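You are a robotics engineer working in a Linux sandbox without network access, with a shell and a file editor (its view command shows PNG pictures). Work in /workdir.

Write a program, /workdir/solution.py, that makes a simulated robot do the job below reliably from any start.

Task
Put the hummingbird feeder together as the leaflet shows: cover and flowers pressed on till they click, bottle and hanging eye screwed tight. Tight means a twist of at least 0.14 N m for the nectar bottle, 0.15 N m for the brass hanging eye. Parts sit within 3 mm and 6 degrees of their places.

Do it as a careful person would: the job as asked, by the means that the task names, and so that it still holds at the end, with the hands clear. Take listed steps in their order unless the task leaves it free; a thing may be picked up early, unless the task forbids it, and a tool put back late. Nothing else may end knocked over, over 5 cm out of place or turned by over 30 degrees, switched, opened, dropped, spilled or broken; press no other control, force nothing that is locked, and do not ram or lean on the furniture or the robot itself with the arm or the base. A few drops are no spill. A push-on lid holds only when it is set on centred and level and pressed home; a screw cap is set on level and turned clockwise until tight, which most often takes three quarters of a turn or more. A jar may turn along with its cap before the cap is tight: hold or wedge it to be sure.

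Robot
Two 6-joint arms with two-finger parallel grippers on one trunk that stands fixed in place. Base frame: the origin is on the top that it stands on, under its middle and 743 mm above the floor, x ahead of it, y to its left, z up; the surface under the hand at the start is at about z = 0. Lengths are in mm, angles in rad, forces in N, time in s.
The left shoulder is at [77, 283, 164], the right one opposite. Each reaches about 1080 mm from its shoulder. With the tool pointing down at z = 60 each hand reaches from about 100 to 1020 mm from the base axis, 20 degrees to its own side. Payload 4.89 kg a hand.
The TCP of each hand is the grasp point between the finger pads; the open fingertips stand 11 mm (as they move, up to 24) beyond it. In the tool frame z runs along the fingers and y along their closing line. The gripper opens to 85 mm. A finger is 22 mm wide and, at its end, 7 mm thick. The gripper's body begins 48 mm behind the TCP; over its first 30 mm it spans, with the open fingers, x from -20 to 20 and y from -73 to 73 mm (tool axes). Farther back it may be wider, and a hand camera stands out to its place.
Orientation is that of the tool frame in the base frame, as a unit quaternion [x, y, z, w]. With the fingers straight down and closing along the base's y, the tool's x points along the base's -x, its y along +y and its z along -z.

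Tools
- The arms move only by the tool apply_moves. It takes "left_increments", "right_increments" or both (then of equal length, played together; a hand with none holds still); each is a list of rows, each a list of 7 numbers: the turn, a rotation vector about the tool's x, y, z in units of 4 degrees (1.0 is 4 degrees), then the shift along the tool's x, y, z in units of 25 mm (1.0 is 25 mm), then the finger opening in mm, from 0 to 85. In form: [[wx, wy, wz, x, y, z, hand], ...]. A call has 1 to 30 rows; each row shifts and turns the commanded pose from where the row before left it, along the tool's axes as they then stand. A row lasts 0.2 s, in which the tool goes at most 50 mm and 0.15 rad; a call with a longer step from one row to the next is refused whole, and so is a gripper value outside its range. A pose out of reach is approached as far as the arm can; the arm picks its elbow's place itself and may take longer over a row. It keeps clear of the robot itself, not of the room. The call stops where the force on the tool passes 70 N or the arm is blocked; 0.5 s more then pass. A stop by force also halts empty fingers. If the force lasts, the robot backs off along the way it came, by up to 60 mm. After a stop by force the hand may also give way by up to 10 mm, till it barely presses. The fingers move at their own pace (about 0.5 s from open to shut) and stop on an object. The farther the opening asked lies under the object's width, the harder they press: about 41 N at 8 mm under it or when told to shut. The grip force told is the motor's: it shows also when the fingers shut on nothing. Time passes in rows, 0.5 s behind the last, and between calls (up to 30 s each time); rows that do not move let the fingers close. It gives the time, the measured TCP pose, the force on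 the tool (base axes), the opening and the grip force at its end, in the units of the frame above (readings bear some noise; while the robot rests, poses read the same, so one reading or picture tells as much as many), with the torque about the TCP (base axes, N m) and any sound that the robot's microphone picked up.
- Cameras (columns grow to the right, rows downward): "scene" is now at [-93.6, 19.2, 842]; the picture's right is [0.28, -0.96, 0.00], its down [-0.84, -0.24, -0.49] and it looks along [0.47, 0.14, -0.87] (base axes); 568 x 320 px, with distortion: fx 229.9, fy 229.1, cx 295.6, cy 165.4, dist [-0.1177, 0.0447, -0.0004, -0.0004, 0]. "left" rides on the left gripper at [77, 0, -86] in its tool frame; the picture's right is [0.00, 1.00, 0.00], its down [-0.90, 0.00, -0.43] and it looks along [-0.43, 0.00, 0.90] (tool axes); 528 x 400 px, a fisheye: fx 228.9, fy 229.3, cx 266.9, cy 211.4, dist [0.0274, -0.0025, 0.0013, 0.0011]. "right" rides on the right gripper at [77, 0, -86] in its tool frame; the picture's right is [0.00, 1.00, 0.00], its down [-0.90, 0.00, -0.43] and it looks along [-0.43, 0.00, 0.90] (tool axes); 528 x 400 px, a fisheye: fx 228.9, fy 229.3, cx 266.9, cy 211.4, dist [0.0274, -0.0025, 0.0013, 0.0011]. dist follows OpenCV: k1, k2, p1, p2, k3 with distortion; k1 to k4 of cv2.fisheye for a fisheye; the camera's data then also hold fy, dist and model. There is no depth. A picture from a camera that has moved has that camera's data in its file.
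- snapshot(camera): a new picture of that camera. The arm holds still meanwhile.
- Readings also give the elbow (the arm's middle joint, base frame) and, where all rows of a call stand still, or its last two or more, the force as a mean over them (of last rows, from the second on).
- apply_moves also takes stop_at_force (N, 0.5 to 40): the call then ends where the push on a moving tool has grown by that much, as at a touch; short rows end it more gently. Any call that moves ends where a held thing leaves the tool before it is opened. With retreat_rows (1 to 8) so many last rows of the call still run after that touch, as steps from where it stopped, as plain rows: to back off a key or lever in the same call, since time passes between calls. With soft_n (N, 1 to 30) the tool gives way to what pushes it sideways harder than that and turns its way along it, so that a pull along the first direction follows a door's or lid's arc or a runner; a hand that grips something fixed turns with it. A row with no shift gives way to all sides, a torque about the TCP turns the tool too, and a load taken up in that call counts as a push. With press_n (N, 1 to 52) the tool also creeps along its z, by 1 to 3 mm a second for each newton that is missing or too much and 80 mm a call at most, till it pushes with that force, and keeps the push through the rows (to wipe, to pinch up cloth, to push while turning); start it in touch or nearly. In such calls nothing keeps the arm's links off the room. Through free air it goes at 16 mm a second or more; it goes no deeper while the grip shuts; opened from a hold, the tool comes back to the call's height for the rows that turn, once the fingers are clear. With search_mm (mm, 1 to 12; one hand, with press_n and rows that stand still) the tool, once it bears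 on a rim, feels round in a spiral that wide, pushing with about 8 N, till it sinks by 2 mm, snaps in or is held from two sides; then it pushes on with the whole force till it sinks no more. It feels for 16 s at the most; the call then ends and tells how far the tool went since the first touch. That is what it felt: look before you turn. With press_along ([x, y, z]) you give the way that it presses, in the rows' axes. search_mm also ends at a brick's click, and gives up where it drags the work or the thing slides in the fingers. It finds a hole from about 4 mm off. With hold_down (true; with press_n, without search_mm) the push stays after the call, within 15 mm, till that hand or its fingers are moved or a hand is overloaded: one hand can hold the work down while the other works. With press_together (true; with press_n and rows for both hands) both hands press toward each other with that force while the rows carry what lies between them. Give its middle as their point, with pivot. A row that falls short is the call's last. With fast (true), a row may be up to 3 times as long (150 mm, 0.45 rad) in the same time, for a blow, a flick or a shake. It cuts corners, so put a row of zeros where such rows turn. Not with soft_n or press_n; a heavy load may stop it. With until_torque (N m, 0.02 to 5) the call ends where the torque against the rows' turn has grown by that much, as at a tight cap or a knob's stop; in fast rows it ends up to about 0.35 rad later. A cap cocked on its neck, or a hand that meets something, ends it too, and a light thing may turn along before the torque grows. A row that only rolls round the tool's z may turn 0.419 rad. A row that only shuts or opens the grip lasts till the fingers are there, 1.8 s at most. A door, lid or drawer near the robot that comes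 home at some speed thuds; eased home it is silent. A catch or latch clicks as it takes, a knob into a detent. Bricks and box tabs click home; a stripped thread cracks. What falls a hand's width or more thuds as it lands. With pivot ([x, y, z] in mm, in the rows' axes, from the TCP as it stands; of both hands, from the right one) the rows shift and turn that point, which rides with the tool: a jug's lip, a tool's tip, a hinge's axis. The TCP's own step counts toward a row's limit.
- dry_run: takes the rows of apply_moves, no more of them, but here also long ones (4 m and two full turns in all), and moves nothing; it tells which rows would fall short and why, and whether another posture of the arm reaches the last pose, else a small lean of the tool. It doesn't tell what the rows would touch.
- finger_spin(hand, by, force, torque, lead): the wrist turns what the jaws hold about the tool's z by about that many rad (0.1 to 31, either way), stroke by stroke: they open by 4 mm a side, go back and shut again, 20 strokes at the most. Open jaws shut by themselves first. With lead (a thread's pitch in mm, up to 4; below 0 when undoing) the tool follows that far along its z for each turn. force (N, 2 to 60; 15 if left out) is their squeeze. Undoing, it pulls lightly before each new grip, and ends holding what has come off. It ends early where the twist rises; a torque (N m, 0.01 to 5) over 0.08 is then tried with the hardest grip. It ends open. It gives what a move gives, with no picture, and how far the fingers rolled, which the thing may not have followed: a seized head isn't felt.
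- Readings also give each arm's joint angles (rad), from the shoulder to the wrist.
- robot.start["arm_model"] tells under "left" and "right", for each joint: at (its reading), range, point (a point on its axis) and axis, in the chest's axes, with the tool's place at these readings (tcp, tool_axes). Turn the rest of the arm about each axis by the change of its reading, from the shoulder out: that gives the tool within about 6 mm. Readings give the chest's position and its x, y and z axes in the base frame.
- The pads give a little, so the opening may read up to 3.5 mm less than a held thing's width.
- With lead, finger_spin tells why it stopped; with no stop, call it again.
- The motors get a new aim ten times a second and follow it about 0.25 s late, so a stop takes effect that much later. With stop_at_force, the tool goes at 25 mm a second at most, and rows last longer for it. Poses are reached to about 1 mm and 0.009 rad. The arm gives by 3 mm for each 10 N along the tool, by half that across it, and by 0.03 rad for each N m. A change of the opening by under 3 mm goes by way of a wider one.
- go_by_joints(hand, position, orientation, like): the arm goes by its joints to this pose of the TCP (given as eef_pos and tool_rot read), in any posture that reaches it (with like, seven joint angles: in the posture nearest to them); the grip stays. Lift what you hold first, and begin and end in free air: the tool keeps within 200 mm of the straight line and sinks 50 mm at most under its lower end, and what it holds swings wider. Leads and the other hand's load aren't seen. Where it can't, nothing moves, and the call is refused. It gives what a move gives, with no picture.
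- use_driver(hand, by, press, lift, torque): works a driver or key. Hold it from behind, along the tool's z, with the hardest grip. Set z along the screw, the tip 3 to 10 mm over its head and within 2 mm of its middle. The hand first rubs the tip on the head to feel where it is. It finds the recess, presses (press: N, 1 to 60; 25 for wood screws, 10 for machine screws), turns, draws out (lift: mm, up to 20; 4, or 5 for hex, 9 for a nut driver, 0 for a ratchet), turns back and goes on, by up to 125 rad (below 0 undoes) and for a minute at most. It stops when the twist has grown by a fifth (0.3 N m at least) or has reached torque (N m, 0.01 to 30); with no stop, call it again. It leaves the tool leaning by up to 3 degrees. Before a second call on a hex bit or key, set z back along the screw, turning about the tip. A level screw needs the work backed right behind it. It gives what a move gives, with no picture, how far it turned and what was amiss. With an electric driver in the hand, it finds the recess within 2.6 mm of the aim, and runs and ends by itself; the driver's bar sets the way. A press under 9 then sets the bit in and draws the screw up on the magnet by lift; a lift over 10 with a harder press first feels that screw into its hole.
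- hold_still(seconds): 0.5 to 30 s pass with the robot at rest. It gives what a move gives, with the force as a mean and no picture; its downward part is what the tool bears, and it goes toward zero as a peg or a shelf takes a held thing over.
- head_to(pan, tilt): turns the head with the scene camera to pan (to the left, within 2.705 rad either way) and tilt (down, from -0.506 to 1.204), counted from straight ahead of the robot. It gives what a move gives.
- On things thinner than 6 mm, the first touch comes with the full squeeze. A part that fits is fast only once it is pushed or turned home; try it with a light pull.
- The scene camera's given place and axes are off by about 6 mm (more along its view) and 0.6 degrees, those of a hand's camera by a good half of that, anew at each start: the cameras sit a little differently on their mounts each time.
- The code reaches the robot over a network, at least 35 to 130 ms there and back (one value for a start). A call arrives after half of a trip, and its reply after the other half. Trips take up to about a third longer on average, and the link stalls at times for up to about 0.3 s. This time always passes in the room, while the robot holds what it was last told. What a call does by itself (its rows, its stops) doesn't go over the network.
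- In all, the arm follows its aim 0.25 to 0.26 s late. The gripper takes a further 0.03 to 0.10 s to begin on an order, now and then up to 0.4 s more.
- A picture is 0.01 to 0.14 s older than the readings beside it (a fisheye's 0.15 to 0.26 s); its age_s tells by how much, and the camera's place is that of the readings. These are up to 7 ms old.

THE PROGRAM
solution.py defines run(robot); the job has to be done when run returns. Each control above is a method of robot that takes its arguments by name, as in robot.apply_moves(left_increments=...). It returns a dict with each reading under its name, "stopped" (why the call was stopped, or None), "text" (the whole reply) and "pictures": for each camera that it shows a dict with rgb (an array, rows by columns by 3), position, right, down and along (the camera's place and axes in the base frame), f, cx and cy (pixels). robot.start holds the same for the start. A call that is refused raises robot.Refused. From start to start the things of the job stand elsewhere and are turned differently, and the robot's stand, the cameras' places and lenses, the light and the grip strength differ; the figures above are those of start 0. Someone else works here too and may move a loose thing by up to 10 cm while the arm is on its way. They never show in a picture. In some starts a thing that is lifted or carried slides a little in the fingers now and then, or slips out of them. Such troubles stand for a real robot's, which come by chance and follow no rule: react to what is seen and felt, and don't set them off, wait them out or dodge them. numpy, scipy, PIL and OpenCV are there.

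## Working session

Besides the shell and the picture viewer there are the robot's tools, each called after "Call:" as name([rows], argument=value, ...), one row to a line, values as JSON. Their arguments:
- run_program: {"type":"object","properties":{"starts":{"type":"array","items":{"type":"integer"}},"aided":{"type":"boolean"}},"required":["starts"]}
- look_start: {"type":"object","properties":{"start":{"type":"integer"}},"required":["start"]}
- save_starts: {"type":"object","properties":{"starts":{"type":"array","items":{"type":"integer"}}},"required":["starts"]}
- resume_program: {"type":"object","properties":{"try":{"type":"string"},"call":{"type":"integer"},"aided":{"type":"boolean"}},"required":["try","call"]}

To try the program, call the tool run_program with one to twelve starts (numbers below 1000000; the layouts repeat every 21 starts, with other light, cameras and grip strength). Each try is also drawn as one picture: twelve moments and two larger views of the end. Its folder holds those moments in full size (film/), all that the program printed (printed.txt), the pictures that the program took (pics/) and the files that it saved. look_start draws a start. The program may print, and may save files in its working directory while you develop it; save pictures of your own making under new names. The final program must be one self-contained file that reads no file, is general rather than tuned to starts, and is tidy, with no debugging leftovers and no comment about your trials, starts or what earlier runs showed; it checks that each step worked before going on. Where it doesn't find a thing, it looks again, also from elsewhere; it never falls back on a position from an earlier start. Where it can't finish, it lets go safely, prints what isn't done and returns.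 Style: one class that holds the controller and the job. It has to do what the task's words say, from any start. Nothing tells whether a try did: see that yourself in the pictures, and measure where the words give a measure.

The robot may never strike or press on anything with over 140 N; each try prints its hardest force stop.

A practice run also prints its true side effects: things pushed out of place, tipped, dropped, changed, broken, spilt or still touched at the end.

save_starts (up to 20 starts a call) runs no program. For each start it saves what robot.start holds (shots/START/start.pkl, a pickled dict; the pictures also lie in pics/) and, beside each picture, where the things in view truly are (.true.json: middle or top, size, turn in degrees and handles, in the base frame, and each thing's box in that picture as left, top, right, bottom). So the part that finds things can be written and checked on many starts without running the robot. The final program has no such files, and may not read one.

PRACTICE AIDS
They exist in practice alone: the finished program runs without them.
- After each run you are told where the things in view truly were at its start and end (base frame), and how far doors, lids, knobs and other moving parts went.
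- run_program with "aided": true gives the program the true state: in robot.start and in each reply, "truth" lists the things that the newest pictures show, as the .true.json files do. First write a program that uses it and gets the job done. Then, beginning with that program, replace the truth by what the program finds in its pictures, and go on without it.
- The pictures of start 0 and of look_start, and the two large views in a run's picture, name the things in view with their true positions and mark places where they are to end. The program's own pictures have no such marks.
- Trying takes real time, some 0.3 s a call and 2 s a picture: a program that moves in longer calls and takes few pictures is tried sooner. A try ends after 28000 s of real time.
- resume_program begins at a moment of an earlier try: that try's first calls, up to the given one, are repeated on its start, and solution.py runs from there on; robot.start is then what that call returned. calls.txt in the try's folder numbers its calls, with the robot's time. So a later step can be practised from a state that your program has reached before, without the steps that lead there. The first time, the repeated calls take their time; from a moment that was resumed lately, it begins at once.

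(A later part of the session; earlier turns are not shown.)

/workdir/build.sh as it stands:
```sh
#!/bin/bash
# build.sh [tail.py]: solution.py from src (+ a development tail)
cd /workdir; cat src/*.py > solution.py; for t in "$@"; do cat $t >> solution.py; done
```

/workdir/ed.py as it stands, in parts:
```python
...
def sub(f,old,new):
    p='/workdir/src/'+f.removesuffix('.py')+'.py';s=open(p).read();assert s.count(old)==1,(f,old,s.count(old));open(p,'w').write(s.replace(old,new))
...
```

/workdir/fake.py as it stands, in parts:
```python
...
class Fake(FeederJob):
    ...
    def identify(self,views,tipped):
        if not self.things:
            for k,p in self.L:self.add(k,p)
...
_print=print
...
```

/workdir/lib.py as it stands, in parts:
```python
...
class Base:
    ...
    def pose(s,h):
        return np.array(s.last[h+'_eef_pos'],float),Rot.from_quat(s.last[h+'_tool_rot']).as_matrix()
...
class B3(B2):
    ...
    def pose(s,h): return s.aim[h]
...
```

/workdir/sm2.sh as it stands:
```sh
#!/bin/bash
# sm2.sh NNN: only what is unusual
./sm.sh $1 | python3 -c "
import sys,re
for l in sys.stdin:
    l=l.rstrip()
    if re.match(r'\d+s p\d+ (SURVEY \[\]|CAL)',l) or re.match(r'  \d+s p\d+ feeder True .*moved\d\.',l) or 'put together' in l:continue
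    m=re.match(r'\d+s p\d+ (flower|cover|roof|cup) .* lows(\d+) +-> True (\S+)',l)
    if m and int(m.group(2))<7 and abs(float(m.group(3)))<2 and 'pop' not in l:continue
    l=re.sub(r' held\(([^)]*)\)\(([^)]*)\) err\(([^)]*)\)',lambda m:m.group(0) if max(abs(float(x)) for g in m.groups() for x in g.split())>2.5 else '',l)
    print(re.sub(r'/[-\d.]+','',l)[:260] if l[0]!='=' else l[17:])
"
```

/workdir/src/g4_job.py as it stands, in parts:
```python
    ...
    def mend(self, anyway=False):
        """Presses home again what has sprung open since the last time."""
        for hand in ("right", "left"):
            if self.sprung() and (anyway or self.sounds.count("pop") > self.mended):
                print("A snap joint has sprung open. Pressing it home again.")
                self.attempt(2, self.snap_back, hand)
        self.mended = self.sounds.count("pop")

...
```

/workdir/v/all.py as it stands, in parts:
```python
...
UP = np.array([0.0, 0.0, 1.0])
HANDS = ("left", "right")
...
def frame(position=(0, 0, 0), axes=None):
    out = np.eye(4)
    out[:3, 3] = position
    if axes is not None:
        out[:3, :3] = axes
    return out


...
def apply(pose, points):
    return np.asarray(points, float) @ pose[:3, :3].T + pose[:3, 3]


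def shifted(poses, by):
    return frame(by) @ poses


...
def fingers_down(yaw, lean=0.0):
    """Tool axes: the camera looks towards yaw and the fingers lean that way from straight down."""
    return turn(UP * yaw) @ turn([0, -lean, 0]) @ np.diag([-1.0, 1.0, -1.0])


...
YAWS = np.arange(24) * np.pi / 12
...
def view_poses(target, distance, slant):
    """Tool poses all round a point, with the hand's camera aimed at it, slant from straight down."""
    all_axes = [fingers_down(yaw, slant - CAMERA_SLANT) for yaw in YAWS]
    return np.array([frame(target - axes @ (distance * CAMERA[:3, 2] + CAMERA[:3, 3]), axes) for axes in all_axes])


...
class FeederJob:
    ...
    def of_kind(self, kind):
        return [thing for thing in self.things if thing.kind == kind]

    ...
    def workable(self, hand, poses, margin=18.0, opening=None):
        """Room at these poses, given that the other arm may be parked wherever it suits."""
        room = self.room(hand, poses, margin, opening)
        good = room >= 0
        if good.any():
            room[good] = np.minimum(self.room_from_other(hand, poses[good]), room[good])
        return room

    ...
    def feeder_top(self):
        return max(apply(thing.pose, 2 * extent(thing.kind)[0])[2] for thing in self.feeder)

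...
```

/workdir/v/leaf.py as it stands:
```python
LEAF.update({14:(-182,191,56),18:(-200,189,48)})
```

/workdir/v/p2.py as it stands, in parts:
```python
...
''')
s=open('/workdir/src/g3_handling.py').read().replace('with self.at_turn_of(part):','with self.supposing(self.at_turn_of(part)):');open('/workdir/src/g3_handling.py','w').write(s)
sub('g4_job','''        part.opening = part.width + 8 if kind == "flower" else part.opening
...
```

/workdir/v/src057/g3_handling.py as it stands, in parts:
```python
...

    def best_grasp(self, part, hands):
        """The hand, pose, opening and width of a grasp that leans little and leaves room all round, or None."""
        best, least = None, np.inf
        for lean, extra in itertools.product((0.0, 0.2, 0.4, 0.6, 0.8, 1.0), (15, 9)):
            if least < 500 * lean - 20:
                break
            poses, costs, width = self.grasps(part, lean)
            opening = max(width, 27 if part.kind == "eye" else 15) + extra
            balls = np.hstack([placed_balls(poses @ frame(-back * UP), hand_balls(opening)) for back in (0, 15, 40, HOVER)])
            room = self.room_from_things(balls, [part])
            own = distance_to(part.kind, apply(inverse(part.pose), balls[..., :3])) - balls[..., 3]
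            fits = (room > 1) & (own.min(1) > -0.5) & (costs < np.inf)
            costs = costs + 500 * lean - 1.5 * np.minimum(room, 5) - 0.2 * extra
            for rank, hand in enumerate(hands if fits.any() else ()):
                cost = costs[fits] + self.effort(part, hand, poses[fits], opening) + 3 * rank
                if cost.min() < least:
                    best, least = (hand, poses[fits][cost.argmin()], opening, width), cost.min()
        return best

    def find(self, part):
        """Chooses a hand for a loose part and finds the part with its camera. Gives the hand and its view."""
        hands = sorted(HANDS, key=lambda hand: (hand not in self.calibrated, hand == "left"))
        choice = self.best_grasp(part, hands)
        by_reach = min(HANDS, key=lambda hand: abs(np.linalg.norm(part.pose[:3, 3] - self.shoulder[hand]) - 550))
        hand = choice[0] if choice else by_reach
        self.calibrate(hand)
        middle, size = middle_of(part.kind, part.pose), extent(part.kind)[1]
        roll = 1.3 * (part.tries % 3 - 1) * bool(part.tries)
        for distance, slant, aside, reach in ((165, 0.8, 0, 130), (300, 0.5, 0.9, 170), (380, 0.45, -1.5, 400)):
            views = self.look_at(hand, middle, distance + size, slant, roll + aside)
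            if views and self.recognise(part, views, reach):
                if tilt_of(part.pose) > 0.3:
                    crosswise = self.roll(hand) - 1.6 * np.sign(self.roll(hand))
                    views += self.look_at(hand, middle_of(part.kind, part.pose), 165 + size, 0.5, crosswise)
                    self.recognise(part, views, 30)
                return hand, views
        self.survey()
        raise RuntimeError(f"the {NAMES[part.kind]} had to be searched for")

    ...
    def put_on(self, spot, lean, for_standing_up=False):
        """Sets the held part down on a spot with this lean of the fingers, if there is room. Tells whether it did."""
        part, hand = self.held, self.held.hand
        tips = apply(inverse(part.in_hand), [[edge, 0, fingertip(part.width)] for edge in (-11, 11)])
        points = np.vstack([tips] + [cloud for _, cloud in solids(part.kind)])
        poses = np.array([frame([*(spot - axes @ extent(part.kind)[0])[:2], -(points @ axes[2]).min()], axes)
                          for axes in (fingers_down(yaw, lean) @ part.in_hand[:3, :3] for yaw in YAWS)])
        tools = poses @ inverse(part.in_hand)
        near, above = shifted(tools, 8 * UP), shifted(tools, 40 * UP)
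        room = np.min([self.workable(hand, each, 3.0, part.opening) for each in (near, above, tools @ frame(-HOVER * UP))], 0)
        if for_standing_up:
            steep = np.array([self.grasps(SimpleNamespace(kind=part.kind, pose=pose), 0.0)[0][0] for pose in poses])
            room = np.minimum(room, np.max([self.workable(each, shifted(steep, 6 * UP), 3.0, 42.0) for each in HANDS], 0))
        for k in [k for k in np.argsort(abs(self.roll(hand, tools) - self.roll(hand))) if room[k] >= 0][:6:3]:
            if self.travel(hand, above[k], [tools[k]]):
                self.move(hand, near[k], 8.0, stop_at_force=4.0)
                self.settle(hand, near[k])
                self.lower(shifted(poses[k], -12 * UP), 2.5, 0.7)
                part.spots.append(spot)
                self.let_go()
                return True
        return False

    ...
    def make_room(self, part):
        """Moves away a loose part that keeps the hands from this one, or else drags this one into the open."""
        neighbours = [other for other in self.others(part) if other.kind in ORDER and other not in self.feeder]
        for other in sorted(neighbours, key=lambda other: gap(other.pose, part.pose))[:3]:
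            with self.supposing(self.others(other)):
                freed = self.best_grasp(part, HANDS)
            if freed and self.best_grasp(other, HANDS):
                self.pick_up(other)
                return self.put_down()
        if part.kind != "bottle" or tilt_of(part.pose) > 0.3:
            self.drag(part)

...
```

```bash
cd /workdir && export OMP_NUM_THREADS=1 && cat > t72.py <<'E'
__name__='x'
exec(open('/workdir/fake.py').read())
for s in range(21):
    J=Fake(s);t0=time.time();J.identify([],0);J.feeder=J.of_kind('dish')
    p=J.feeder[0].pose[:3,3];out=[]
    for h in HANDS:
        for z in (70,130,230,300):
            over=np.array([frame(p+z*UP,fingers_down(y)) for y in YAWS])
            out.append(int((J.workable(h,over,0)>=0).sum()))
        out.append(int((J.workable(h,view_poses(p+25*UP,220,.45))>=0).sum()));out.append('|')
    _print(s,p.round(),out)
E
python3 t72.py
```

```text
0 [300. 100.   0.] [23, 23, 23, 23, 22, '|', 22, 22, 22, 22, 22, '|']
1 [218. 139.   0.] [22, 22, 22, 22, 22, '|', 23, 23, 23, 23, 23, '|']
2 [359. 152.   0.] [22, 22, 22, 22, 22, '|', 22, 22, 22, 22, 22, '|']
3 [330.  32.   0.] [22, 22, 22, 22, 22, '|', 23, 23, 23, 23, 23, '|']
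4 [238.  35.   0.] [23, 23, 23, 23, 23, '|', 22, 22, 22, 22, 22, '|']
5 [267. 157.   0.] [23, 23, 23, 23, 23, '|', 23, 23, 23, 23, 23, '|']
6 [364. 110.   0.] [23, 23, 23, 23, 23, '|', 23, 23, 23, 23, 23, '|']
7 [306. 135.   0.] [23, 23, 23, 23, 23, '|', 22, 22, 22, 22, 22, '|']
8 [318.  42.   0.] [22, 22, 22, 22, 22, '|', 23, 23, 23, 23, 23, '|']
9 [325. 149.   0.] [22, 22, 22, 22, 22, '|', 22, 22, 22, 22, 22, '|']
10 [334. 184.   0.] [23, 23, 23, 23, 22, '|', 22, 22, 22, 22, 22, '|']
11 [280.  91.   0.] [22, 22, 22, 22, 22, '|', 22, 22, 22, 22, 22, '|']
12 [225. 140.   0.] [22, 22, 22, 22, 22, '|', 23, 23, 23, 23, 23, '|']
13 [331. 151.   0.] [22, 22, 22, 22, 22, '|', 22, 22, 22, 22, 22, '|']
14 [253. 121.   0.] [0, 0, 0, 0, 0, '|', 23, 23, 23, 23, 23, '|']
15 [260.  30.   0.] [0, 0, 0, 0, 0, '|', 22, 22, 22, 22, 22, '|']
16 [271. 154.   0.] [23, 23, 23, 23, 23, '|', 23, 23, 23, 23, 23, '|']
17 [302. 158.   0.] [22, 22, 22, 22, 22, '|', 22, 22, 22, 22, 22, '|']
18 [239.  29.   0.] [0, 0, 0, 0, 0, '|', 22, 22, 22, 22, 22, '|']
19 [317. 170.   0.] [22, 22, 22, 22, 22, '|', 22, 22, 22, 22, 22, '|']
20 [318. 149.   0.] [22, 22, 22, 22, 22, '|', 22, 22, 22, 22, 22, '|']
```

```bash
cd /workdir && export OMP_NUM_THREADS=1 && cat > e1.py <<'E'
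exec(open('ed.py').read())
f='src/g3_handling.py'
sub(f,'''    def best_grasp(self, part, hands):
        """The hand, pose, opening and width of a grasp that leans little and leaves room all round, or None."""
        best, least = None, np.inf
''','''    def able_hands(self):
        """The hands that can get over the feeder, a calibrated one first."""
        over = np.array([frame(apply(self.feeder[0].pose, (self.feeder_top() + 60) * UP), fingers_down(yaw)) for yaw in YAWS])
        hands = [hand for hand in HANDS if (self.room(hand, over, -50.0, 42.0) >= 0).any()] or HANDS
        return sorted(hands, key=lambda hand: (hand not in self.calibrated, hand == "left"))

    def best_grasp(self, part, hands=()):
        """The hand, pose, opening and width of a grasp that leans little and leaves room all round, or None."""
        best, least, hands = None, np.inf, hands or self.able_hands()
''')
sub(f,'''        hands = sorted(HANDS, key=lambda hand: (hand not in self.calibrated, hand == "left"))
        choice = self.best_grasp(part, hands)
        by_reach = min(HANDS, key''','''        choice = self.best_grasp(part)
        by_reach = min(self.able_hands(), key''')
s=open(f).read().replace('best_grasp(part, HANDS)','best_grasp(part)').replace('best_grasp(other, HANDS)','best_grasp(other)');open(f,'w').write(s)
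sub(f,'''            room = np.minimum(room, np.max([self.workable(each, shifted(steep, 6 * UP), 3.0, 42.0) for each in HANDS], 0))
''','''            rooms = [self.workable(each, shifted(steep, 6 * UP), 3.0, 42.0) for each in self.able_hands()]
            room = np.minimum(room, np.max(rooms, 0))
''')
sub('src/g4_job.py','''for hand in ("right", "left"):''','''for hand in self.able_hands():''')
E
python3 e1.py; awk 'length>128' src/*.py; (python3 fake.py 81 14 15 18 4 5 > a.txt 2>&1 &  python3 fake.py 56 57 60 77 78 7 > b.txt 2>&1; wait); cat a.txt b.txt | cut -c1-400
```

```text
81 t233 cpu6 coR ~fl(322,279) flR ~fl(370,315) flR flR flR ~bo(596,274) [the feeder is not to be seen] [the feeder is not to be seen] ~bo(638,278) [the feeder is not to be seen] [the feeder is not to be seen] ~bo(643,363) [the feeder is not to be seen] ~bo(621,415) [the feeder is not to be seen] ~bo(640,458) [the feeder is not to be seen] ~bo(696,380) [the feeder is not to be seen] [Not done: stil
14 t602 cpu8 coR flR flR flR flR eyR11 h-0 >(363,-70) boR roR cuR11 eyR
15 t595 cpu7 coR flR flR flR flR eyR23 h0 >(370,-161) boR roR cuR eyR
18 t566 cpu6 coR flR flR flR flR boR roR cuR eyR
4 t802 cpu18 coR flR11 flR43 >(117,166) flR2 >(138,226) flR32 h0 >(190,214) flR !r-15 flL flL11 roR11 h-0 >(181,248) boR roR cuR eyR
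5 t710 cpu11 coR flR flR flR flR eyR23 h0 >(458,47) boR roL cuR11 eyR
56 t605 cpu8 coR ~fl(315,437) flR flR flR ~fl(266,359) flR eyR11 h-0 >(363,-70) ~bo(513,115) boR ~ro(-90,-176) roR cuR11 eyR
57 t596 cpu8 coR flR flR ~fl(555,196) flR flR eyR23 h0 >(370,-161) ~bo(440,-1) boR roR cuR eyR
60 t613 cpu7 ~co(97,-147) coR flR flR flR flR boR ~ro(-41,-146) roR cuR ~ey(169,200) eyR11 h0 >(395,-127) eyR
77 t603 cpu8 coR flR ~fl(282,411) flR flR ~fl(557,276) flR eyR11 h-0 >(363,-70) boR ~ro(-11,-137) roR cuR11 ~ey(389,-15) eyR
78 t600 cpu7 coR flR flR flR flR eyR23 h0 >(370,-161) boR roR ~cu(233,-270) cuR11 ~ey(394,-250) eyR
7 t734 cpu20 coR flR flL32 h3 >(437,4) flR flR25 h0 >(497,25) flR flR !l-22 cuR11 h-0 >(93,192) boR roL cuR eyLTraceback (most recent call last):
  File "/workdir/e1.py", line 3, in <module>
    sub(f,'''    def best_grasp(self, part, hands):
    ~~~^^^^^^^^^^^^^^^^^^^^^^^^^^^^^^^^^^^^^^^^^^^^
            """The hand, pose, opening and width of a grasp that leans little and leaves room all round, or None."""
            ^^^^^^^^^^^^^^^^^^^^^^^^^^^^^^^^^^^^^^^^^^^^^^^^^^^^^^^^^^^^^^^^^^^^^^^^^^^^^^^^^^^^^^^^^^^^^^^^^^^^^^^^
    ...<9 lines>...
            best, least, hands = None, np.inf, hands or self.able_hands()
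            ^^^^^^^^^^^^^^^^^^^^^^^^^^^^^^^^^^^^^^^^^^^^^^^^^^^^^^^^^^^^^
    ''')
    ^^^^
  File "<string>", line 3, in sub
FileNotFoundError: [Errno 2] No such file or directory: '/workdir/src/src/g3_handling.py'
```

```bash
cd /workdir && export OMP_NUM_THREADS=1 && cat ed.py && sed -i "s#^f='src/g3#f='g3#; s#open(f)#open('src/'+f)#; s#open(f,'w')#open('src/'+f,'w')#; s#'src/g4_job.py'#'g4_job.py'#" e1.py && python3 e1.py; awk 'length>128' src/*.py; (python3 fake.py 81 14 15 18 4 5 > a.txt 2>&1 &  python3 fake.py 56 57 60 77 78 7 > b.txt 2>&1; wait); cat a.txt b.txt | cut -c1-400
```

```text
import re
def sub(f,old,new):
    p='/workdir/src/'+f.removesuffix('.py')+'.py';s=open(p).read();assert s.count(old)==1,(f,old,s.count(old));open(p,'w').write(s.replace(old,new))
def fn(f,name,new):
    """replace a function or method by name"""
    p='/workdir/src/'+f.removesuffix('.py')+'.py';s=open(p).read();m=re.search(r'^( *)def '+name+r'\(',s,re.M);ind=m.group(1)
    e=re.search(r'^ {0,%d}(?=[^\s])'%len(ind),s[m.end():].split('\n',1)[1],re.M)
    off=m.end()+len(s[m.end():].split('\n',1)[0])+1
    end=off+e.start() if e else len(s)
    body=s[m.start():end];tail=body[len(body.rstrip('\n')):]
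    open(p,'w').write(s[:m.start()]+(new.strip('\n')+tail if new else '')+s[end:])
81 t590 cpu7 coR ~fl(322,279) flR ~fl(370,315) flR flR flR ~bo(596,274) boR11 h-0 >(452,-28) boR roR ~cu(334,-235) cuR eyR
14 t602 cpu7 coR flR flR flR flR eyR11 h-0 >(363,-70) boR roR cuR11 eyR
15 t595 cpu6 coR flR flR flR flR eyR23 h0 >(370,-161) boR roR cuR eyR
18 t566 cpu5 coR flR flR flR flR boR roR cuR eyR
4 t802 cpu17 coR flR11 flR43 >(117,166) flR2 >(138,226) flR32 h0 >(190,214) flR !r-15 flL flL11 roR11 h-0 >(181,248) boR roR cuR eyR
5 t710 cpu10 coR flR flR flR flR eyR23 h0 >(458,47) boR roL cuR11 eyR
56 t605 cpu7 coR ~fl(315,437) flR flR flR ~fl(266,359) flR eyR11 h-0 >(363,-70) ~bo(513,115) boR ~ro(-90,-176) roR cuR11 eyR
57 t596 cpu6 coR flR flR ~fl(555,196) flR flR eyR23 h0 >(370,-161) ~bo(440,-1) boR roR cuR eyR
60 t613 cpu6 ~co(97,-147) coR flR flR flR flR boR ~ro(-41,-146) roR cuR ~ey(169,200) eyR11 h0 >(395,-127) eyR
77 t603 cpu6 coR flR ~fl(282,411) flR flR ~fl(557,276) flR eyR11 h-0 >(363,-70) boR ~ro(-11,-137) roR cuR11 ~ey(389,-15) eyR
78 t600 cpu6 coR flR flR flR flR eyR23 h0 >(370,-161) boR roR ~cu(233,-270) cuR11 ~ey(394,-250) eyR
7 t734 cpu18 coR flR flL32 h3 >(437,4) flR flR25 h0 >(497,25) flR flR !l-22 cuR11 h-0 >(93,192) boR roL cuR eyL
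```

```bash
cd /workdir && export OMP_NUM_THREADS=1 && python3 - <<'E'
exec(open('ed.py').read())
sub('g3_handling','''        over = np.array([frame(apply(self.feeder[0].pose, (self.feeder_top() + 60) * UP), fingers_down(yaw)) for yaw in YAWS])
''','''        over = np.array([frame(self.feeder[0].pose[:3, 3] + 300 * UP, fingers_down(yaw)) for yaw in YAWS[::3]])
''')
E
(python3 fake.py 81 14 > a.txt 2>&1 &  python3 fake.py 15 5 > b.txt 2>&1; wait); cat a.txt b.txt | cut -c1-400; rm -f log.txt; ./build.sh x2.py
```

```text
Traceback (most recent call last):
  File "/workdir/fake.py", line 2, in <module>
    exec(open('/workdir/dev.py').read())
    ~~~~^^^^^^^^^^^^^^^^^^^^^^^^^^^^^^^^
  File "<string>", line 3, in <module>
NameError: name 'np' is not defined
15 t595 cpu6 coR flR flR flR flR eyR23 h0 >(370,-161) boR roR cuR eyR
5 t710 cpu10 coR flR flR flR flR eyR23 h0 >(458,47) boR roL cuR11 eyR
```

Call:
run_program(starts=[340,361,319,341,350,354,343,356,347,345,339,344], aided=true)

```text
start 340: the program ran to its end; ended at 919 s after 543 calls; force stops 0; side effects: none; picture: runs/059_start340/film.png
truly, at the start (base frame, mm): nectar dish middle [238.0, 35.0, 15.0], turned -87.0 degrees; copper rain roof middle [211.0, 450.0, 18.0], turned 171.0 degrees; ant moat cup middle [318.0, 315.0, 14.0], turned -141.0 degrees; feeder cover middle [159.0, 260.0, 14.0], turned -102.0 degrees; feeding flower middle [124.0, -293.0, 10.0], turned -153.0 degrees; feeding flower middle [98.0, -183.0, 10.0], turned -146.0 degrees; feeding flower middle [95.0, -50.0, 10.0], turned -170.0 degrees; feeding flower middle [78.0, -208.0, 10.0], turned -102.0 degrees; nectar bottle middle [410.0, -139.0, 96.0], turned -172.0 degrees; brass hanging eye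 middle [310.0, 205.0, 23.0], turned -93.0 degrees; leaflet middle [504.0, 352.0, 133.0], turned -86.0 degrees
truly, at the end (base frame, mm): nectar dish middle [235.0, 35.0, 15.0], turned -114.0 degrees; copper rain roof middle [235.0, 35.0, 174.0], turned 128.0 degrees; ant moat cup middle [235.0, 35.0, 205.0], turned -168.0 degrees; feeder cover middle [235.0, 35.0, 37.0], turned -114.0 degrees; feeding flower middle [193.0, 54.0, 36.0], turned -146.0 degrees; feeding flower middle [254.0, 77.0, 36.0], turned 14.0 degrees; feeding flower middle [216.0, -7.0, 36.0], turned 136.0 degrees; feeding flower middle [277.0, 16.0, 36.0], turned -67.0 degrees; nectar bottle middle [235.0, 35.0, 130.0], turned -12.0 degrees; brass hanging eye middle [235.0, 35.0, 242.0], turned -18.0 degrees
The nectar bottle holds against 0.21 N m.
The hanging eye holds against 0.21 N m.
The feeder is put together.

start 361: the program ran to its end; ended at 921 s after 534 calls; force stops 0; side effects: none; picture: runs/059_start361/film.png
truly, at the start (base frame, mm): nectar dish middle [238.0, 35.0, 15.0], turned -87.0 degrees; copper rain roof middle [211.0, 450.0, 18.0], turned 171.0 degrees; ant moat cup middle [318.0, 315.0, 14.0], turned -141.0 degrees; feeder cover middle [159.0, 260.0, 14.0], turned -102.0 degrees; feeding flower middle [124.0, -293.0, 10.0], turned -153.0 degrees; feeding flower middle [98.0, -183.0, 10.0], turned -146.0 degrees; feeding flower middle [95.0, -50.0, 10.0], turned -170.0 degrees; feeding flower middle [78.0, -208.0, 10.0], turned -102.0 degrees; nectar bottle middle [410.0, -139.0, 96.0], turned -172.0 degrees; brass hanging eye middle [310.0, 205.0, 23.0], turned -93.0 degrees; leaflet middle [504.0, 352.0, 133.0], turned -86.0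 degrees
truly, at the end (base frame, mm): nectar dish middle [235.0, 30.0, 15.0], turned -113.0 degrees; copper rain roof middle [236.0, 31.0, 174.0], turned 136.0 degrees; ant moat cup middle [236.0, 30.0, 205.0], turned -154.0 degrees; feeder cover middle [235.0, 31.0, 37.0], turned -114.0 degrees; feeding flower middle [193.0, 49.0, 36.0], turned -146.0 degrees; feeding flower middle [254.0, 73.0, 36.0], turned 10.0 degrees; feeding flower middle [217.0, -12.0, 36.0], turned 137.0 degrees; feeding flower middle [278.0, 12.0, 36.0], turned -68.0 degrees; nectar bottle middle [235.0, 31.0, 130.0], turned -14.0 degrees; brass hanging eye middle [236.0, 31.0, 242.0], turned 48.0 degrees
The nectar bottle holds against 0.20 N m.
The hanging eye holds against 0.21 N m.
The feeder is put together.

start 319: the program ran to its end; ended at 941 s after 575 calls; force stops 0; side effects: none; picture: runs/059_start319/film.png
truly, at the start (base frame, mm): nectar dish middle [238.0, 35.0, 15.0], turned -87.0 degrees; copper rain roof middle [211.0, 450.0, 18.0], turned 171.0 degrees; ant moat cup middle [317.0, 315.0, 14.0], turned -141.0 degrees; feeder cover middle [159.0, 260.0, 14.0], turned -102.0 degrees; feeding flower middle [98.0, -183.0, 10.0], turned -146.0 degrees; feeding flower middle [95.0, -50.0, 10.0], turned -170.0 degrees; feeding flower middle [78.0, -208.0, 10.0], turned -102.0 degrees; nectar bottle middle [410.0, -139.0, 96.0], turned -172.0 degrees; brass hanging eye middle [310.0, 205.0, 23.0], turned -93.0 degrees; leaflet middle [504.0, 352.0, 133.0], turned -86.0 degrees
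truly, at the end (base frame, mm): nectar dish middle [236.0, 33.0, 15.0], turned -101.0 degrees; copper rain roof middle [236.0, 33.0, 174.0], turned 139.0 degrees; ant moat cup middle [235.0, 33.0, 205.0], turned -157.0 degrees; feeder cover middle [236.0, 34.0, 37.0], turned -101.0 degrees; feeding flower middle [191.0, 42.0, 36.0], turned -133.0 degrees; feeding flower middle [281.0, 25.0, 36.0], turned -50.0 degrees; feeding flower middle [227.0, -11.0, 36.0], turned 149.0 degrees; feeding flower middle [245.0, 79.0, 36.0], turned -69.0 degrees; nectar bottle middle [236.0, 34.0, 130.0], turned -7.0 degrees; brass hanging eye middle [236.0, 34.0, 242.0], turned -9.0 degrees
Trying again: the nectar bottle is not home yet
A snap joint has sprung open. Pressing it home again.
The nectar bottle holds against 0.21 N m.
The hanging eye holds against 0.22 N m.
The feeder is put together.

start 341: the program ran to its end; ended at 791 s after 471 calls; force stops 0; side effects: none; picture: runs/059_start341/film.png
truly, at the start (base frame, mm): nectar dish middle [267.0, 157.0, 15.0], turned -70.0 degrees; copper rain roof middle [367.0, 587.0, 18.0], turned -83.0 degrees; ant moat cup middle [200.0, 427.0, 14.0], turned -177.0 degrees; feeder cover middle [363.0, 381.0, 14.0], turned 28.0 degrees; feeding flower middle [411.0, -116.0, 10.0], turned 7.0 degrees; feeding flower middle [187.0, -75.0, 10.0], turned -118.0 degrees; feeding flower middle [338.0, -182.0, 10.0], turned -173.0 degrees; feeding flower middle [226.0, -149.0, 10.0], turned -147.0 degrees; nectar bottle middle [330.0, -65.0, 102.0], turned -90.0 degrees; brass hanging eye middle [149.0, 345.0, 23.0], turned -86.0 degrees; drying block middle [305.0, -65.0, 10.0], turned -90.0 degrees
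truly, at the end (base frame, mm): nectar dish middle [269.0, 160.0, 15.0], turned -82.0 degrees; copper rain roof middle [270.0, 161.0, 174.0], turned -171.0 degrees; ant moat cup middle [270.0, 160.0, 205.0], turned 123.0 degrees; feeder cover middle [269.0, 161.0, 37.0], turned 9.0 degrees; feeding flower middle [262.0, 206.0, 36.0], turned 30.0 degrees; feeding flower middle [315.0, 168.0, 36.0], turned -124.0 degrees; feeding flower middle [276.0, 115.0, 36.0], turned -20.0 degrees; feeding flower middle [224.0, 154.0, 36.0], turned -123.0 degrees; nectar bottle middle [269.0, 161.0, 130.0], turned 83.0 degrees; brass hanging eye middle [270.0, 161.0, 242.0], turned -7.0 degrees
Trying again: the fingers did not shut on the feeding flower
The nectar bottle holds against 0.21 N m.
The hanging eye holds against 0.21 N m.
The feeder is put together.

start 350: the program ran to its end; ended at 744 s after 476 calls; force stops 0; side effects: none; picture: runs/059_start350/film.png
truly, at the start (base frame, mm): nectar dish middle [253.0, 121.0, 15.0], turned 44.0 degrees; copper rain roof middle [-108.0, -119.0, 18.0], turned -65.0 degrees; ant moat cup middle [96.0, -238.0, 14.0], turned 167.0 degrees; feeder cover middle [153.0, -80.0, 14.0], turned -43.0 degrees; feeding flower middle [321.0, 361.0, 10.0], turned -142.0 degrees; feeding flower middle [494.0, 334.0, 10.0], turned -127.0 degrees; feeding flower middle [182.0, 250.0, 10.0], turned -121.0 degrees; feeding flower middle [332.0, 4.0, 10.0], turned 106.0 degrees; nectar bottle middle [463.0, 81.0, 96.0], turned 166.0 degrees; brass hanging eye middle [117.0, 21.0, 23.0], turned 53.0 degrees; drying block middle [396.0, 262.0, 10.0], turned 45.0 degrees
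truly, at the end (base frame, mm): nectar dish middle [256.0, 118.0, 15.0], turned 22.0 degrees; copper rain roof middle [256.0, 118.0, 174.0], turned -127.0 degrees; ant moat cup middle [256.0, 117.0, 205.0], turned -118.0 degrees; feeder cover middle [256.0, 118.0, 37.0], turned -68.0 degrees; feeding flower middle [298.0, 135.0, 36.0], turned -165.0 degrees; feeding flower middle [239.0, 161.0, 36.0], turned -144.0 degrees; feeding flower middle [273.0, 75.0, 36.0], turned 171.0 degrees; feeding flower middle [213.0, 101.0, 36.0], turned 98.0 degrees; nectar bottle middle [256.0, 118.0, 130.0], turned -51.0 degrees; brass hanging eye middle [256.0, 118.0, 242.0], turned 156.0 degrees
Trying again: the fingers did not shut on the feeding flower
The nectar bottle holds against 0.21 N m.
The hanging eye holds against 0.22 N m.
The feeder is put together.

start 354: the program ran to its end; ended at 695 s after 439 calls; force stops 0; side effects: none; picture: runs/059_start354/film.png
truly, at the start (base frame, mm): nectar dish middle [239.0, 29.0, 15.0], turned 41.0 degrees; copper rain roof middle [-82.0, -186.0, 18.0], turned -23.0 degrees; ant moat cup middle [292.0, -239.0, 14.0], turned -138.0 degrees; feeder cover middle [95.0, -106.0, 14.0], turned 43.0 degrees; feeding flower middle [385.0, 304.0, 10.0], turned 35.0 degrees; feeding flower middle [503.0, 103.0, 10.0], turned -86.0 degrees; feeding flower middle [273.0, 235.0, 10.0], turned 158.0 degrees; feeding flower middle [400.0, 65.0, 10.0], turned -73.0 degrees; nectar bottle middle [584.0, 211.0, 96.0], turned -131.0 degrees; brass hanging eye middle [97.0, 138.0, 23.0], turned -139.0 degrees; drying block middle [396.0, 204.0, 10.0], turned 46.0 degrees
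truly, at the end (base frame, mm): nectar dish middle [231.0, 35.0, 15.0], turned 15.0 degrees; copper rain roof middle [231.0, 35.0, 174.0], turned -74.0 degrees; ant moat cup middle [232.0, 35.0, 205.0], turned -88.0 degrees; feeder cover middle [231.0, 35.0, 37.0], turned 15.0 degrees; feeding flower middle [243.0, -10.0, 36.0], turned -40.0 degrees; feeding flower middle [219.0, 79.0, 36.0], turned -71.0 degrees; feeding flower middle [275.0, 47.0, 36.0], turned 128.0 degrees; feeding flower middle [186.0, 23.0, 36.0], turned -87.0 degrees; nectar bottle middle [231.0, 35.0, 130.0], turned 5.0 degrees; brass hanging eye middle [231.0, 35.0, 242.0], turned 37.0 degrees
The nectar bottle holds against 0.21 N m.
Trying again: the rain roof slipped out of the fingers
Trying again: the fingers did not shut on the ant moat cup
The hanging eye holds against 0.20 N m.
The feeder is put together.

start 343: the program ran to its end; ended at 859 s after 528 calls; force stops 0; side effects: none; picture: runs/059_start343/film.png
truly, at the start (base frame, mm): nectar dish middle [306.0, 135.0, 15.0], turned -90.0 degrees; copper rain roof middle [287.0, 653.0, 18.0], turned -161.0 degrees; ant moat cup middle [109.0, 294.0, 14.0], turned 174.0 degrees; feeder cover middle [327.0, 356.0, 14.0], turned -4.0 degrees; feeding flower middle [287.0, -183.0, 10.0], turned 178.0 degrees; feeding flower middle [389.0, -67.0, 12.0], turned 56.0 degrees; feeding flower middle [380.0, -156.0, 9.0], turned 31.0 degrees; feeding flower middle [425.0, 9.0, 10.0], turned -106.0 degrees; nectar bottle middle [186.0, -37.0, 96.0], turned -21.0 degrees; brass hanging eye middle [351.0, 499.0, 23.0], turned 60.0 degrees; drying block middle [305.0, -65.0, 10.0], turned -90.0 degrees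; leaflet middle [564.0, 377.0, 133.0], turned -77.0 degrees
truly, at the end (base frame, mm): nectar dish middle [310.0, 129.0, 15.0], turned -123.0 degrees; copper rain roof middle [309.0, 128.0, 174.0], turned 78.0 degrees; ant moat cup middle [309.0, 128.0, 205.0], turned 146.0 degrees; feeder cover middle [310.0, 129.0, 37.0], turned -32.0 degrees; feeding flower middle [271.0, 154.0, 36.0], turned 121.0 degrees; feeding flower middle [285.0, 90.0, 36.0], turned 117.0 degrees; feeding flower middle [349.0, 105.0, 36.0], turned -128.0 degrees; nectar bottle middle [310.0, 129.0, 130.0], turned 111.0 degrees; brass hanging eye middle [310.0, 129.0, 242.0], turned 91.0 degrees
Trying again: the feeding flower is not home yet
The nectar bottle holds against 0.21 N m.
The hanging eye holds against 0.23 N m.
The feeder is put together.

start 356: the program ran to its end; ended at 772 s after 458 calls; force stops 0; side effects: none; picture: runs/059_start356/film.png
truly, at the start (base frame, mm): nectar dish middle [318.0, 149.0, 15.0], turned -100.0 degrees; copper rain roof middle [279.0, 582.0, 18.0], turned -77.0 degrees; ant moat cup middle [389.0, 306.0, 14.0], turned -155.0 degrees; feeder cover middle [113.0, 261.0, 14.0], turned 87.0 degrees; feeding flower middle [173.0, 96.0, 10.0], turned -49.0 degrees; feeding flower middle [457.0, 171.0, 10.0], turned 23.0 degrees; feeding flower middle [164.0, -46.0, 10.0], turned -107.0 degrees; feeding flower middle [426.0, -56.0, 10.0], turned -13.0 degrees; nectar bottle middle [182.0, -161.0, 96.0], turned 108.0 degrees; brass hanging eye middle [483.0, 305.0, 23.0], turned -36.0 degrees; leaflet middle [631.0, 373.0, 133.0], turned -89.0 degrees; drying block middle [305.0, -65.0, 10.0], turned -90.0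 degrees
truly, at the end (base frame, mm): nectar dish middle [318.0, 141.0, 15.0], turned -115.0 degrees; copper rain roof middle [318.0, 142.0, 174.0], turned 156.0 degrees; ant moat cup middle [317.0, 142.0, 205.0], turned -155.0 degrees; feeder cover middle [318.0, 141.0, 37.0], turned 65.0 degrees; feeding flower middle [337.0, 183.0, 36.0], turned -72.0 degrees; feeding flower middle [299.0, 100.0, 36.0], turned 13.0 degrees; feeding flower middle [276.0, 161.0, 36.0], turned -117.0 degrees; feeding flower middle [360.0, 122.0, 36.0], turned -21.0 degrees; nectar bottle middle [318.0, 141.0, 130.0], turned -98.0 degrees; brass hanging eye middle [318.0, 141.0, 242.0], turned -30.0 degrees
The nectar bottle holds against 0.21 N m.
The hanging eye holds against 0.21 N m.
The feeder is put together.

start 347: the program ran to its end; ended at 796 s after 481 calls; force stops 0; side effects: none; picture: runs/059_start347/film.png
truly, at the start (base frame, mm): nectar dish middle [281.0, 91.0, 15.0], turned -90.0 degrees; copper rain roof middle [380.0, 576.0, 18.0], turned 56.0 degrees; feeder cover middle [345.0, 317.0, 14.0], turned -101.0 degrees; feeding flower middle [448.0, 66.0, 10.0], turned 65.0 degrees; feeding flower middle [222.0, -172.0, 10.0], turned 166.0 degrees; feeding flower middle [352.0, -91.0, 10.0], turned 14.0 degrees; feeding flower middle [172.0, -50.0, 10.0], turned -90.0 degrees; nectar bottle middle [500.0, -128.0, 96.0], turned -80.0 degrees; brass hanging eye middle [103.0, 226.0, 23.0], turned 138.0 degrees; leaflet middle [630.0, 403.0, 133.0], turned -97.0 degrees; drying block middle [417.0, -127.0, 10.0], turned -110.0 degrees
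truly, at the end (base frame, mm): nectar dish middle [278.0, 92.0, 15.0], turned -101.0 degrees; copper rain roof middle [278.0, 93.0, 174.0], turned -35.0 degrees; ant moat cup middle [277.0, 93.0, 205.0], turned 106.0 degrees; feeder cover middle [278.0, 92.0, 37.0], turned -101.0 degrees; feeding flower middle [286.0, 137.0, 36.0], turned 70.0 degrees; feeding flower middle [270.0, 47.0, 36.0], turned -160.0 degrees; feeding flower middle [233.0, 101.0, 36.0], turned 49.0 degrees; feeding flower middle [323.0, 84.0, 36.0], turned -115.0 degrees; nectar bottle middle [278.0, 92.0, 130.0], turned 89.0 degrees; brass hanging eye middle [278.0, 92.0, 242.0], turned 168.0 degrees
The nectar bottle holds against 0.21 N m.
The hanging eye holds against 0.21 N m.
The feeder is put together.

start 345: the program ran to its end; ended at 732 s after 448 calls; force stops 0; side effects: none; picture: runs/059_start345/film.png
truly, at the start (base frame, mm): nectar dish middle [325.0, 149.0, 15.0], turned -90.0 degrees; copper rain roof middle [282.0, 643.0, 18.0], turned -118.0 degrees; ant moat cup middle [183.0, 326.0, 14.0], turned -9.0 degrees; feeder cover middle [378.0, 377.0, 14.0], turned 21.0 degrees; feeding flower middle [456.0, 205.0, 10.0], turned 180.0 degrees; feeding flower middle [402.0, -63.0, 10.0], turned 172.0 degrees; feeding flower middle [343.0, -187.0, 9.0], turned 136.0 degrees; feeding flower middle [197.0, 101.0, 10.0], turned 136.0 degrees; nectar bottle middle [122.0, -124.0, 96.0], turned -145.0 degrees; brass hanging eye middle [181.0, 211.0, 23.0], turned 10.0 degrees; leaflet middle [625.0, 382.0, 133.0], turned -93.0 degrees; drying block middle [305.0, -65.0, 10.0], turned -90.0 degrees
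truly, at the end (base frame, mm): nectar dish middle [324.0, 153.0, 15.0], turned -111.0 degrees; copper rain roof middle [325.0, 154.0, 174.0], turned 135.0 degrees; ant moat cup middle [325.0, 154.0, 205.0], turned -40.0 degrees; feeder cover middle [324.0, 154.0, 37.0], turned -21.0 degrees; feeding flower middle [341.0, 196.0, 36.0], turned 159.0 degrees; feeding flower middle [308.0, 111.0, 36.0], turned 166.0 degrees; feeding flower middle [281.0, 170.0, 36.0], turned 155.0 degrees; feeding flower middle [367.0, 137.0, 36.0], turned 99.0 degrees; nectar bottle middle [324.0, 154.0, 130.0], turned -16.0 degrees; brass hanging eye middle [324.0, 154.0, 242.0], turned -179.0 degrees
The nectar bottle holds against 0.21 N m.
The hanging eye holds against 0.21 N m.
The feeder is put together.

start 339: the program ran to its end; ended at 764 s after 476 calls; force stops 0; side effects: none; picture: runs/059_start339/film.png
truly, at the start (base frame, mm): nectar dish middle [330.0, 32.0, 15.0], turned 3.0 degrees; copper rain roof middle [299.0, 527.0, 18.0], turned -56.0 degrees; ant moat cup middle [247.0, 348.0, 14.0], turned -88.0 degrees; feeder cover middle [136.0, 231.0, 14.0], turned -84.0 degrees; feeding flower middle [372.0, 163.0, 10.0], turned 178.0 degrees; feeding flower middle [176.0, 45.0, 10.0], turned 141.0 degrees; feeding flower middle [152.0, 106.0, 10.0], turned -40.0 degrees; feeding flower middle [148.0, -35.0, 10.0], turned -62.0 degrees; nectar bottle middle [221.0, -193.0, 96.0], turned 52.0 degrees; brass hanging eye middle [389.0, 242.0, 23.0], turned -149.0 degrees; leaflet middle [611.0, 308.0, 133.0], turned -97.0 degrees; drying block middle [308.0, -186.0, 10.0], turned -113.0 degrees
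truly, at the end (base frame, mm): nectar dish middle [341.0, 26.0, 15.0], turned -15.0 degrees; copper rain roof middle [340.0, 25.0, 174.0], turned -167.0 degrees; ant moat cup middle [340.0, 25.0, 205.0], turned -127.0 degrees; feeder cover middle [340.0, 26.0, 37.0], turned -105.0 degrees; feeding flower middle [352.0, 70.0, 36.0], turned 163.0 degrees; feeding flower middle [296.0, 38.0, 36.0], turned 111.0 degrees; feeding flower middle [385.0, 14.0, 36.0], turned -85.0 degrees; feeding flower middle [328.0, -19.0, 36.0], turned -121.0 degrees; nectar bottle middle [340.0, 26.0, 130.0], turned -139.0 degrees; brass hanging eye middle [341.0, 25.0, 242.0], turned -32.0 degrees
The nectar bottle holds against 0.20 N m.
Trying again: the ant moat cup is no longer where it was
Trying again: the ant moat cup is no longer where it was
Trying again: the ant moat cup is no longer where it was
The hanging eye holds against 0.21 N m.
The feeder is put together.

start 344: the program ran to its end; ended at 732 s after 445 calls; force stops 0; side effects: none; picture: runs/059_start344/film.png
truly, at the start (base frame, mm): nectar dish middle [318.0, 42.0, 15.0], turned -85.0 degrees; copper rain roof middle [285.0, 527.0, 18.0], turned 143.0 degrees; ant moat cup middle [104.0, 223.0, 14.0], turned -161.0 degrees; feeder cover middle [387.0, 240.0, 14.0], turned -158.0 degrees; feeding flower middle [162.0, -204.0, 10.0], turned -109.0 degrees; feeding flower middle [164.0, -50.0, 10.0], turned -133.0 degrees; feeding flower middle [175.0, -127.0, 10.0], turned 43.0 degrees; feeding flower middle [388.0, -133.0, 10.0], turned -156.0 degrees; nectar bottle middle [420.0, -218.0, 96.0], turned 71.0 degrees; brass hanging eye middle [211.0, 280.0, 23.0], turned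 -90.0 degrees; leaflet middle [634.0, 316.0, 133.0], turned -86.0 degrees
truly, at the end (base frame, mm): nectar dish middle [324.0, 37.0, 15.0], turned -100.0 degrees; copper rain roof middle [324.0, 37.0, 174.0], turned 22.0 degrees; ant moat cup middle [324.0, 37.0, 205.0], turned 155.0 degrees; feeder cover middle [324.0, 37.0, 37.0], turned 171.0 degrees; feeding flower middle [316.0, -8.0, 36.0], turned -89.0 degrees; feeding flower middle [278.0, 45.0, 36.0], turned -142.0 degrees; feeding flower middle [331.0, 83.0, 36.0], turned 49.0 degrees; feeding flower middle [369.0, 30.0, 36.0], turned -136.0 degrees; nectar bottle middle [324.0, 37.0, 130.0], turned -120.0 degrees; brass hanging eye middle [324.0, 37.0, 242.0], turned -27.0 degrees
The nectar bottle holds against 0.21 N m.
The hanging eye holds against 0.22 N m.
The feeder is put together.
```

```bash
cd /workdir && cp -r src v/src059 && ./sm2.sh 059 | cut -c1-230
```

```text
059_start319
230s p29 flower l w26.0 lean43 held(2.2 -0.0 -1.7)(0.0 -0.0 0.0) err(-0.6 0.3 2.8) t180 PUT flower (414.9 40.1 14.0) tilt91
287s p33 flower r w27.7 lean25 t51 PUT flower (452.5 -21.3 0.8) tilt0
473s p48 roof r w25.5 lean11 t0 PUT roof (180.1 246.4 0.5) tilt0
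525s p51 bottle r w5.5 lean0 t1 ['pop'] lows2  -> True 6.4 @568
  !! Trying again: the nectar bottle is not home yet
  !! A snap joint has sprung open. Pressing it home again. ['snap']
  586s p55 NOTE poke right 4 False
600s p56 bottle r w23.7 lean0
  !! The nectar bottle holds against 0.21 N m. lows0 .14 .16 .19 .20 .24 -> True 0.3 @658
785s p69 eye r w6.0 lean0 t0 dyaw-0
  !! The hanging eye holds against 0.22 N m. lows2 .07 .08 .11 .12 .12 .15 .19 .17 .22 .25 -> True 0.0 @936
059_start339
289s p36 bottle r w5.6 lean0 t0
  !! The nectar bottle holds against 0.20 N m. lows3 .15 .19 .18 .24 -> True 0.2 @388
  492s p51 rec cup 1 False (247.3 347.4 -0.0) tilt0 moved0.0 err(0.3 -0.6 -0.0) t0
  !! Trying again: the ant moat cup is no longer where it was
  497s p53 rec cup 1 False (247.4 347.7 -0.0) tilt0 moved0.0 err(0.4 -0.3 -0.0) t0
  !! Trying again: the ant moat cup is no longer where it was
  506s p55 rec cup 1 False (247.4 347.3 0.0) tilt0 moved0.0 err(0.4 -0.7 0.0) t0
  !! Trying again: the ant moat cup is no longer where it was
600s p61 eye r w6.2 lean0 t4 dyaw-0
  !! The hanging eye holds against 0.21 N m. lows3 .12 .07 .12 .12 .20 .19 .17 .23 -> True -0.2 @759
059_start340
  190s p25 feeder True (243.0 30.9) moved10.6 err(6.0 -3.1 -0.6) t0 dyaw-0
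242s p30 flower l w26.2 lean43 t180 PUT flower (304.6 -102.7 14.3) tilt91
299s p34 flower r w27.8 lean25 t51 PUT flower (421.3 35.6 0.8) tilt0
500s p49 roof r w25.4 lean11 t0 PUT roof (180.9 248.0 0.2) tilt0
547s p52 bottle r w5.7 lean0 t0
  !! The nectar bottle holds against 0.21 N m. lows1 .13 .19 .10 .21 .24 -> True 0.2 @632
767s p67 eye r w6.2 lean0 t0 dyaw0
  !! The hanging eye holds against 0.21 N m. lows2 .07 .07 .11 .14 .19 .20 .24 -> True -0.2 @915
059_start341
  !! Trying again: the fingers did not shut on the feeding flower
  277s p34 rec flower 1 True (376.2 -294.9 3.1) tilt51 moved119.1 err(-0.3 -0.4 0.6) t51
294s p36 flower r w27.6 lean3 t51 PUT flower (368.3 -297.7 -0.3) tilt0
375s p43 eye r w6.0 lean23 t1 dyaw-1 PUT eye (459.3 50.2 0.8) tilt0
412s p46 bottle r w5.5 lean0 t1
  !! The nectar bottle holds against 0.21 N m. lows1 .14 .19 .22 .23 -> True -0.0 @492
643s p65 eye r w6.0 lean0 t0 dyaw0
  !! The hanging eye holds against 0.21 N m. lows2 .07 .08 .14 .15 .12 .19 .21 .23 -> True 0.2 @786
059_start343
175s p26 flower r w27.6 lean44 t85 PUT flower (495.9 26.6 1.1) tilt0
248s p34 flower r w27.6 lean25 held(-1.2 -0.1 2.9)(0.0 0.0 -0.0) err(1.0 -0.7 -3.0) t51 PUT flower (496.5 26.3 -2.0) tilt0
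  !! Trying again: the feeding flower is not home yet
404s p47 cup r w47.4 lean11 t0 PUT cup (94.2 193.0 -0.2) tilt0
440s p50 bottle r w5.7 lean0 t0
  !! The nectar bottle holds against 0.21 N m. lows1 .11 .16 .17 .18 .22 .22 -> True 0.1 @526
  547s p57 feeder True (302.0 138.5) moved12.5 err(-4.0 5.5 -0.6) t0 dyaw-0 rod(300.5 139.5)
713s p69 eye l w5.6 lean0 t0 dyaw0
  !! The hanging eye holds against 0.23 N m. lows2 .08 .06 .10 .16 .18 .16 .23 .28 -> True 0.4 @856
059_start344
343s p41 bottle r w5.6 lean0 t0
  !! The nectar bottle holds against 0.21 N m. lows1 .17 .19 .21 .23 -> True 0.1 @433
583s p57 eye r w6.0 lean0 t0 dyaw-0
  !! The hanging eye holds against 0.22 N m. lows2 .09 .06 .11 .10 .15 .18 .14 .19 .21 .27 -> True 0.6 @727
059_start345
  152s p24 rec flower 1 True (471.1 216.6 12.3) tilt87 moved18.6 err(7.0 5.4 2.8) t0
  157s p25 rec flower 2 True (456.4 205.1 -0.0) tilt0 moved18.7 err(0.4 0.1 0.2) t0
260s p35 flower r w27.5 lean25 t51 PUT flower (482.2 -4.9 -3.8) tilt0
339s p42 bottle r w5.6 lean0 t1
  !! The nectar bottle holds against 0.21 N m. lows2 .15 .20 .18 .24 -> True 0.0 @430
583s p61 eye r w5.9 lean0 t0 dyaw-0
  !! The hanging eye holds against 0.21 N m. lows2 .15 .10 .11 .13 .22 .27 -> True -0.7 @727
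059_start347
304s p37 cup r w46.4 lean23 t0 PUT cup (233.7 270.6 0.6) tilt0
342s p40 bottle r w5.8 lean0 t0
  !! The nectar bottle holds against 0.21 N m. lows1 .19 .21 .22 -> True 0.1 @433
617s p60 eye r w6.3 lean0 t0 dyaw-0
  !! The hanging eye holds against 0.21 N m. lows7 .10 .09 .11 .11 .18 .19 .17 .23 .22 -> True -0.4 @791
059_start350
  !! Trying again: the fingers did not shut on the feeding flower
  232s p32 rec flower 1 True (562.2 252.6 3.1) tilt51 moved106.0 err(1.9 0.5 0.6) t51
247s p34 flower r w27.8 lean3 t51 PUT flower (364.6 -68.9 0.7) tilt0
331s p41 eye r w5.9 lean11 t0 dyaw0 PUT eye (364.9 -69.1 0.5) tilt0
365s p44 bottle r w5.7 lean0 t0
  !! The nectar bottle holds against 0.21 N m. lows2 .13 .17 .20 .25 -> True 0.2 @454
589s p59 eye r w6.0 lean0 t0 dyaw0
  !! The hanging eye holds against 0.22 N m. lows2 .07 .09 .08 .12 .11 .13 .19 .19 .20 .21 .25 -> True 0.1 @740
059_start354
  40s p9 feeder True (244.6 28.2) moved10.9 err(5.6 -0.8 -0.0) t0 dyaw-0
  49s p11 feeder True (233.5 31.8) moved10.1 err(-5.5 2.8 0.0) t0 dyaw-0
272s p35 bottle r w5.7 lean0 t0
  !! The nectar bottle holds against 0.21 N m. lows1 .13 .18 .19 .22 .22 -> True 0.2 @362
377s p42 roof r w25.8 lean0
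  !! Trying again: the rain roof slipped out of the fingers
  !! Trying again: the fingers did not shut on the ant moat cup
  460s p49 rec cup 1 True (270.7 -311.6 0.0) tilt0 moved76.8 err(0.7 0.4 0.0) t0
526s p54 eye r w6.3 lean0 t4 dyaw-0
  !! The hanging eye holds against 0.20 N m. lows2 .04 .04 .03 .05 .06 .12 .18 .20 .20 .21 -> True -0.6 @691
059_start356
246s p29 flower r w27.4 lean0 t0 ['snap'] lows3  -> True 3.2 @276
334s p37 bottle r w5.8 lean0 t0
  !! The nectar bottle holds against 0.21 N m. lows1 .13 .17 .22 .20 .20 -> True 0.4 @425
602s p56 eye r w5.8 lean0 t0 dyaw-0
  !! The hanging eye holds against 0.21 N m. lows2 .09 .09 .14 .12 .10 .14 .21 .14 .11 .19 .22 -> True -0.4 @768
059_start361
234s p29 flower l w26.1 lean43 t180
  253s p30 NOTE left hand out of reach, approached as far as the arm can: row 2 (row 2: the arm would meet the other arm; short by 4.0 mm and PUT flower (309.8 -105.8 14.4) tilt91
  253s p30 DRY left hand would fall short: row 1, 2 (row 1: the arm would meet the other arm; short by 21.0 mm and 0.07 rad; another posture
293s p33 flower r w27.7 lean25 t51 PUT flower (421.0 33.9 0.4) tilt0
492s p49 roof r w25.6 lean11 t0 PUT roof (179.7 246.1 0.4) tilt0
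542s p52 bottle r w5.3 lean0 t0
  !! The nectar bottle holds against 0.20 N m. lows1 .17 .21 .23 -> True 0.1 @628
761s p67 eye r w5.8 lean0 t5 dyaw-0
  !! The hanging eye holds against 0.21 N m. lows2 .00 .05 .08 .05 .12 .16 .17 .22 .24 -> True -0.4 @917
```

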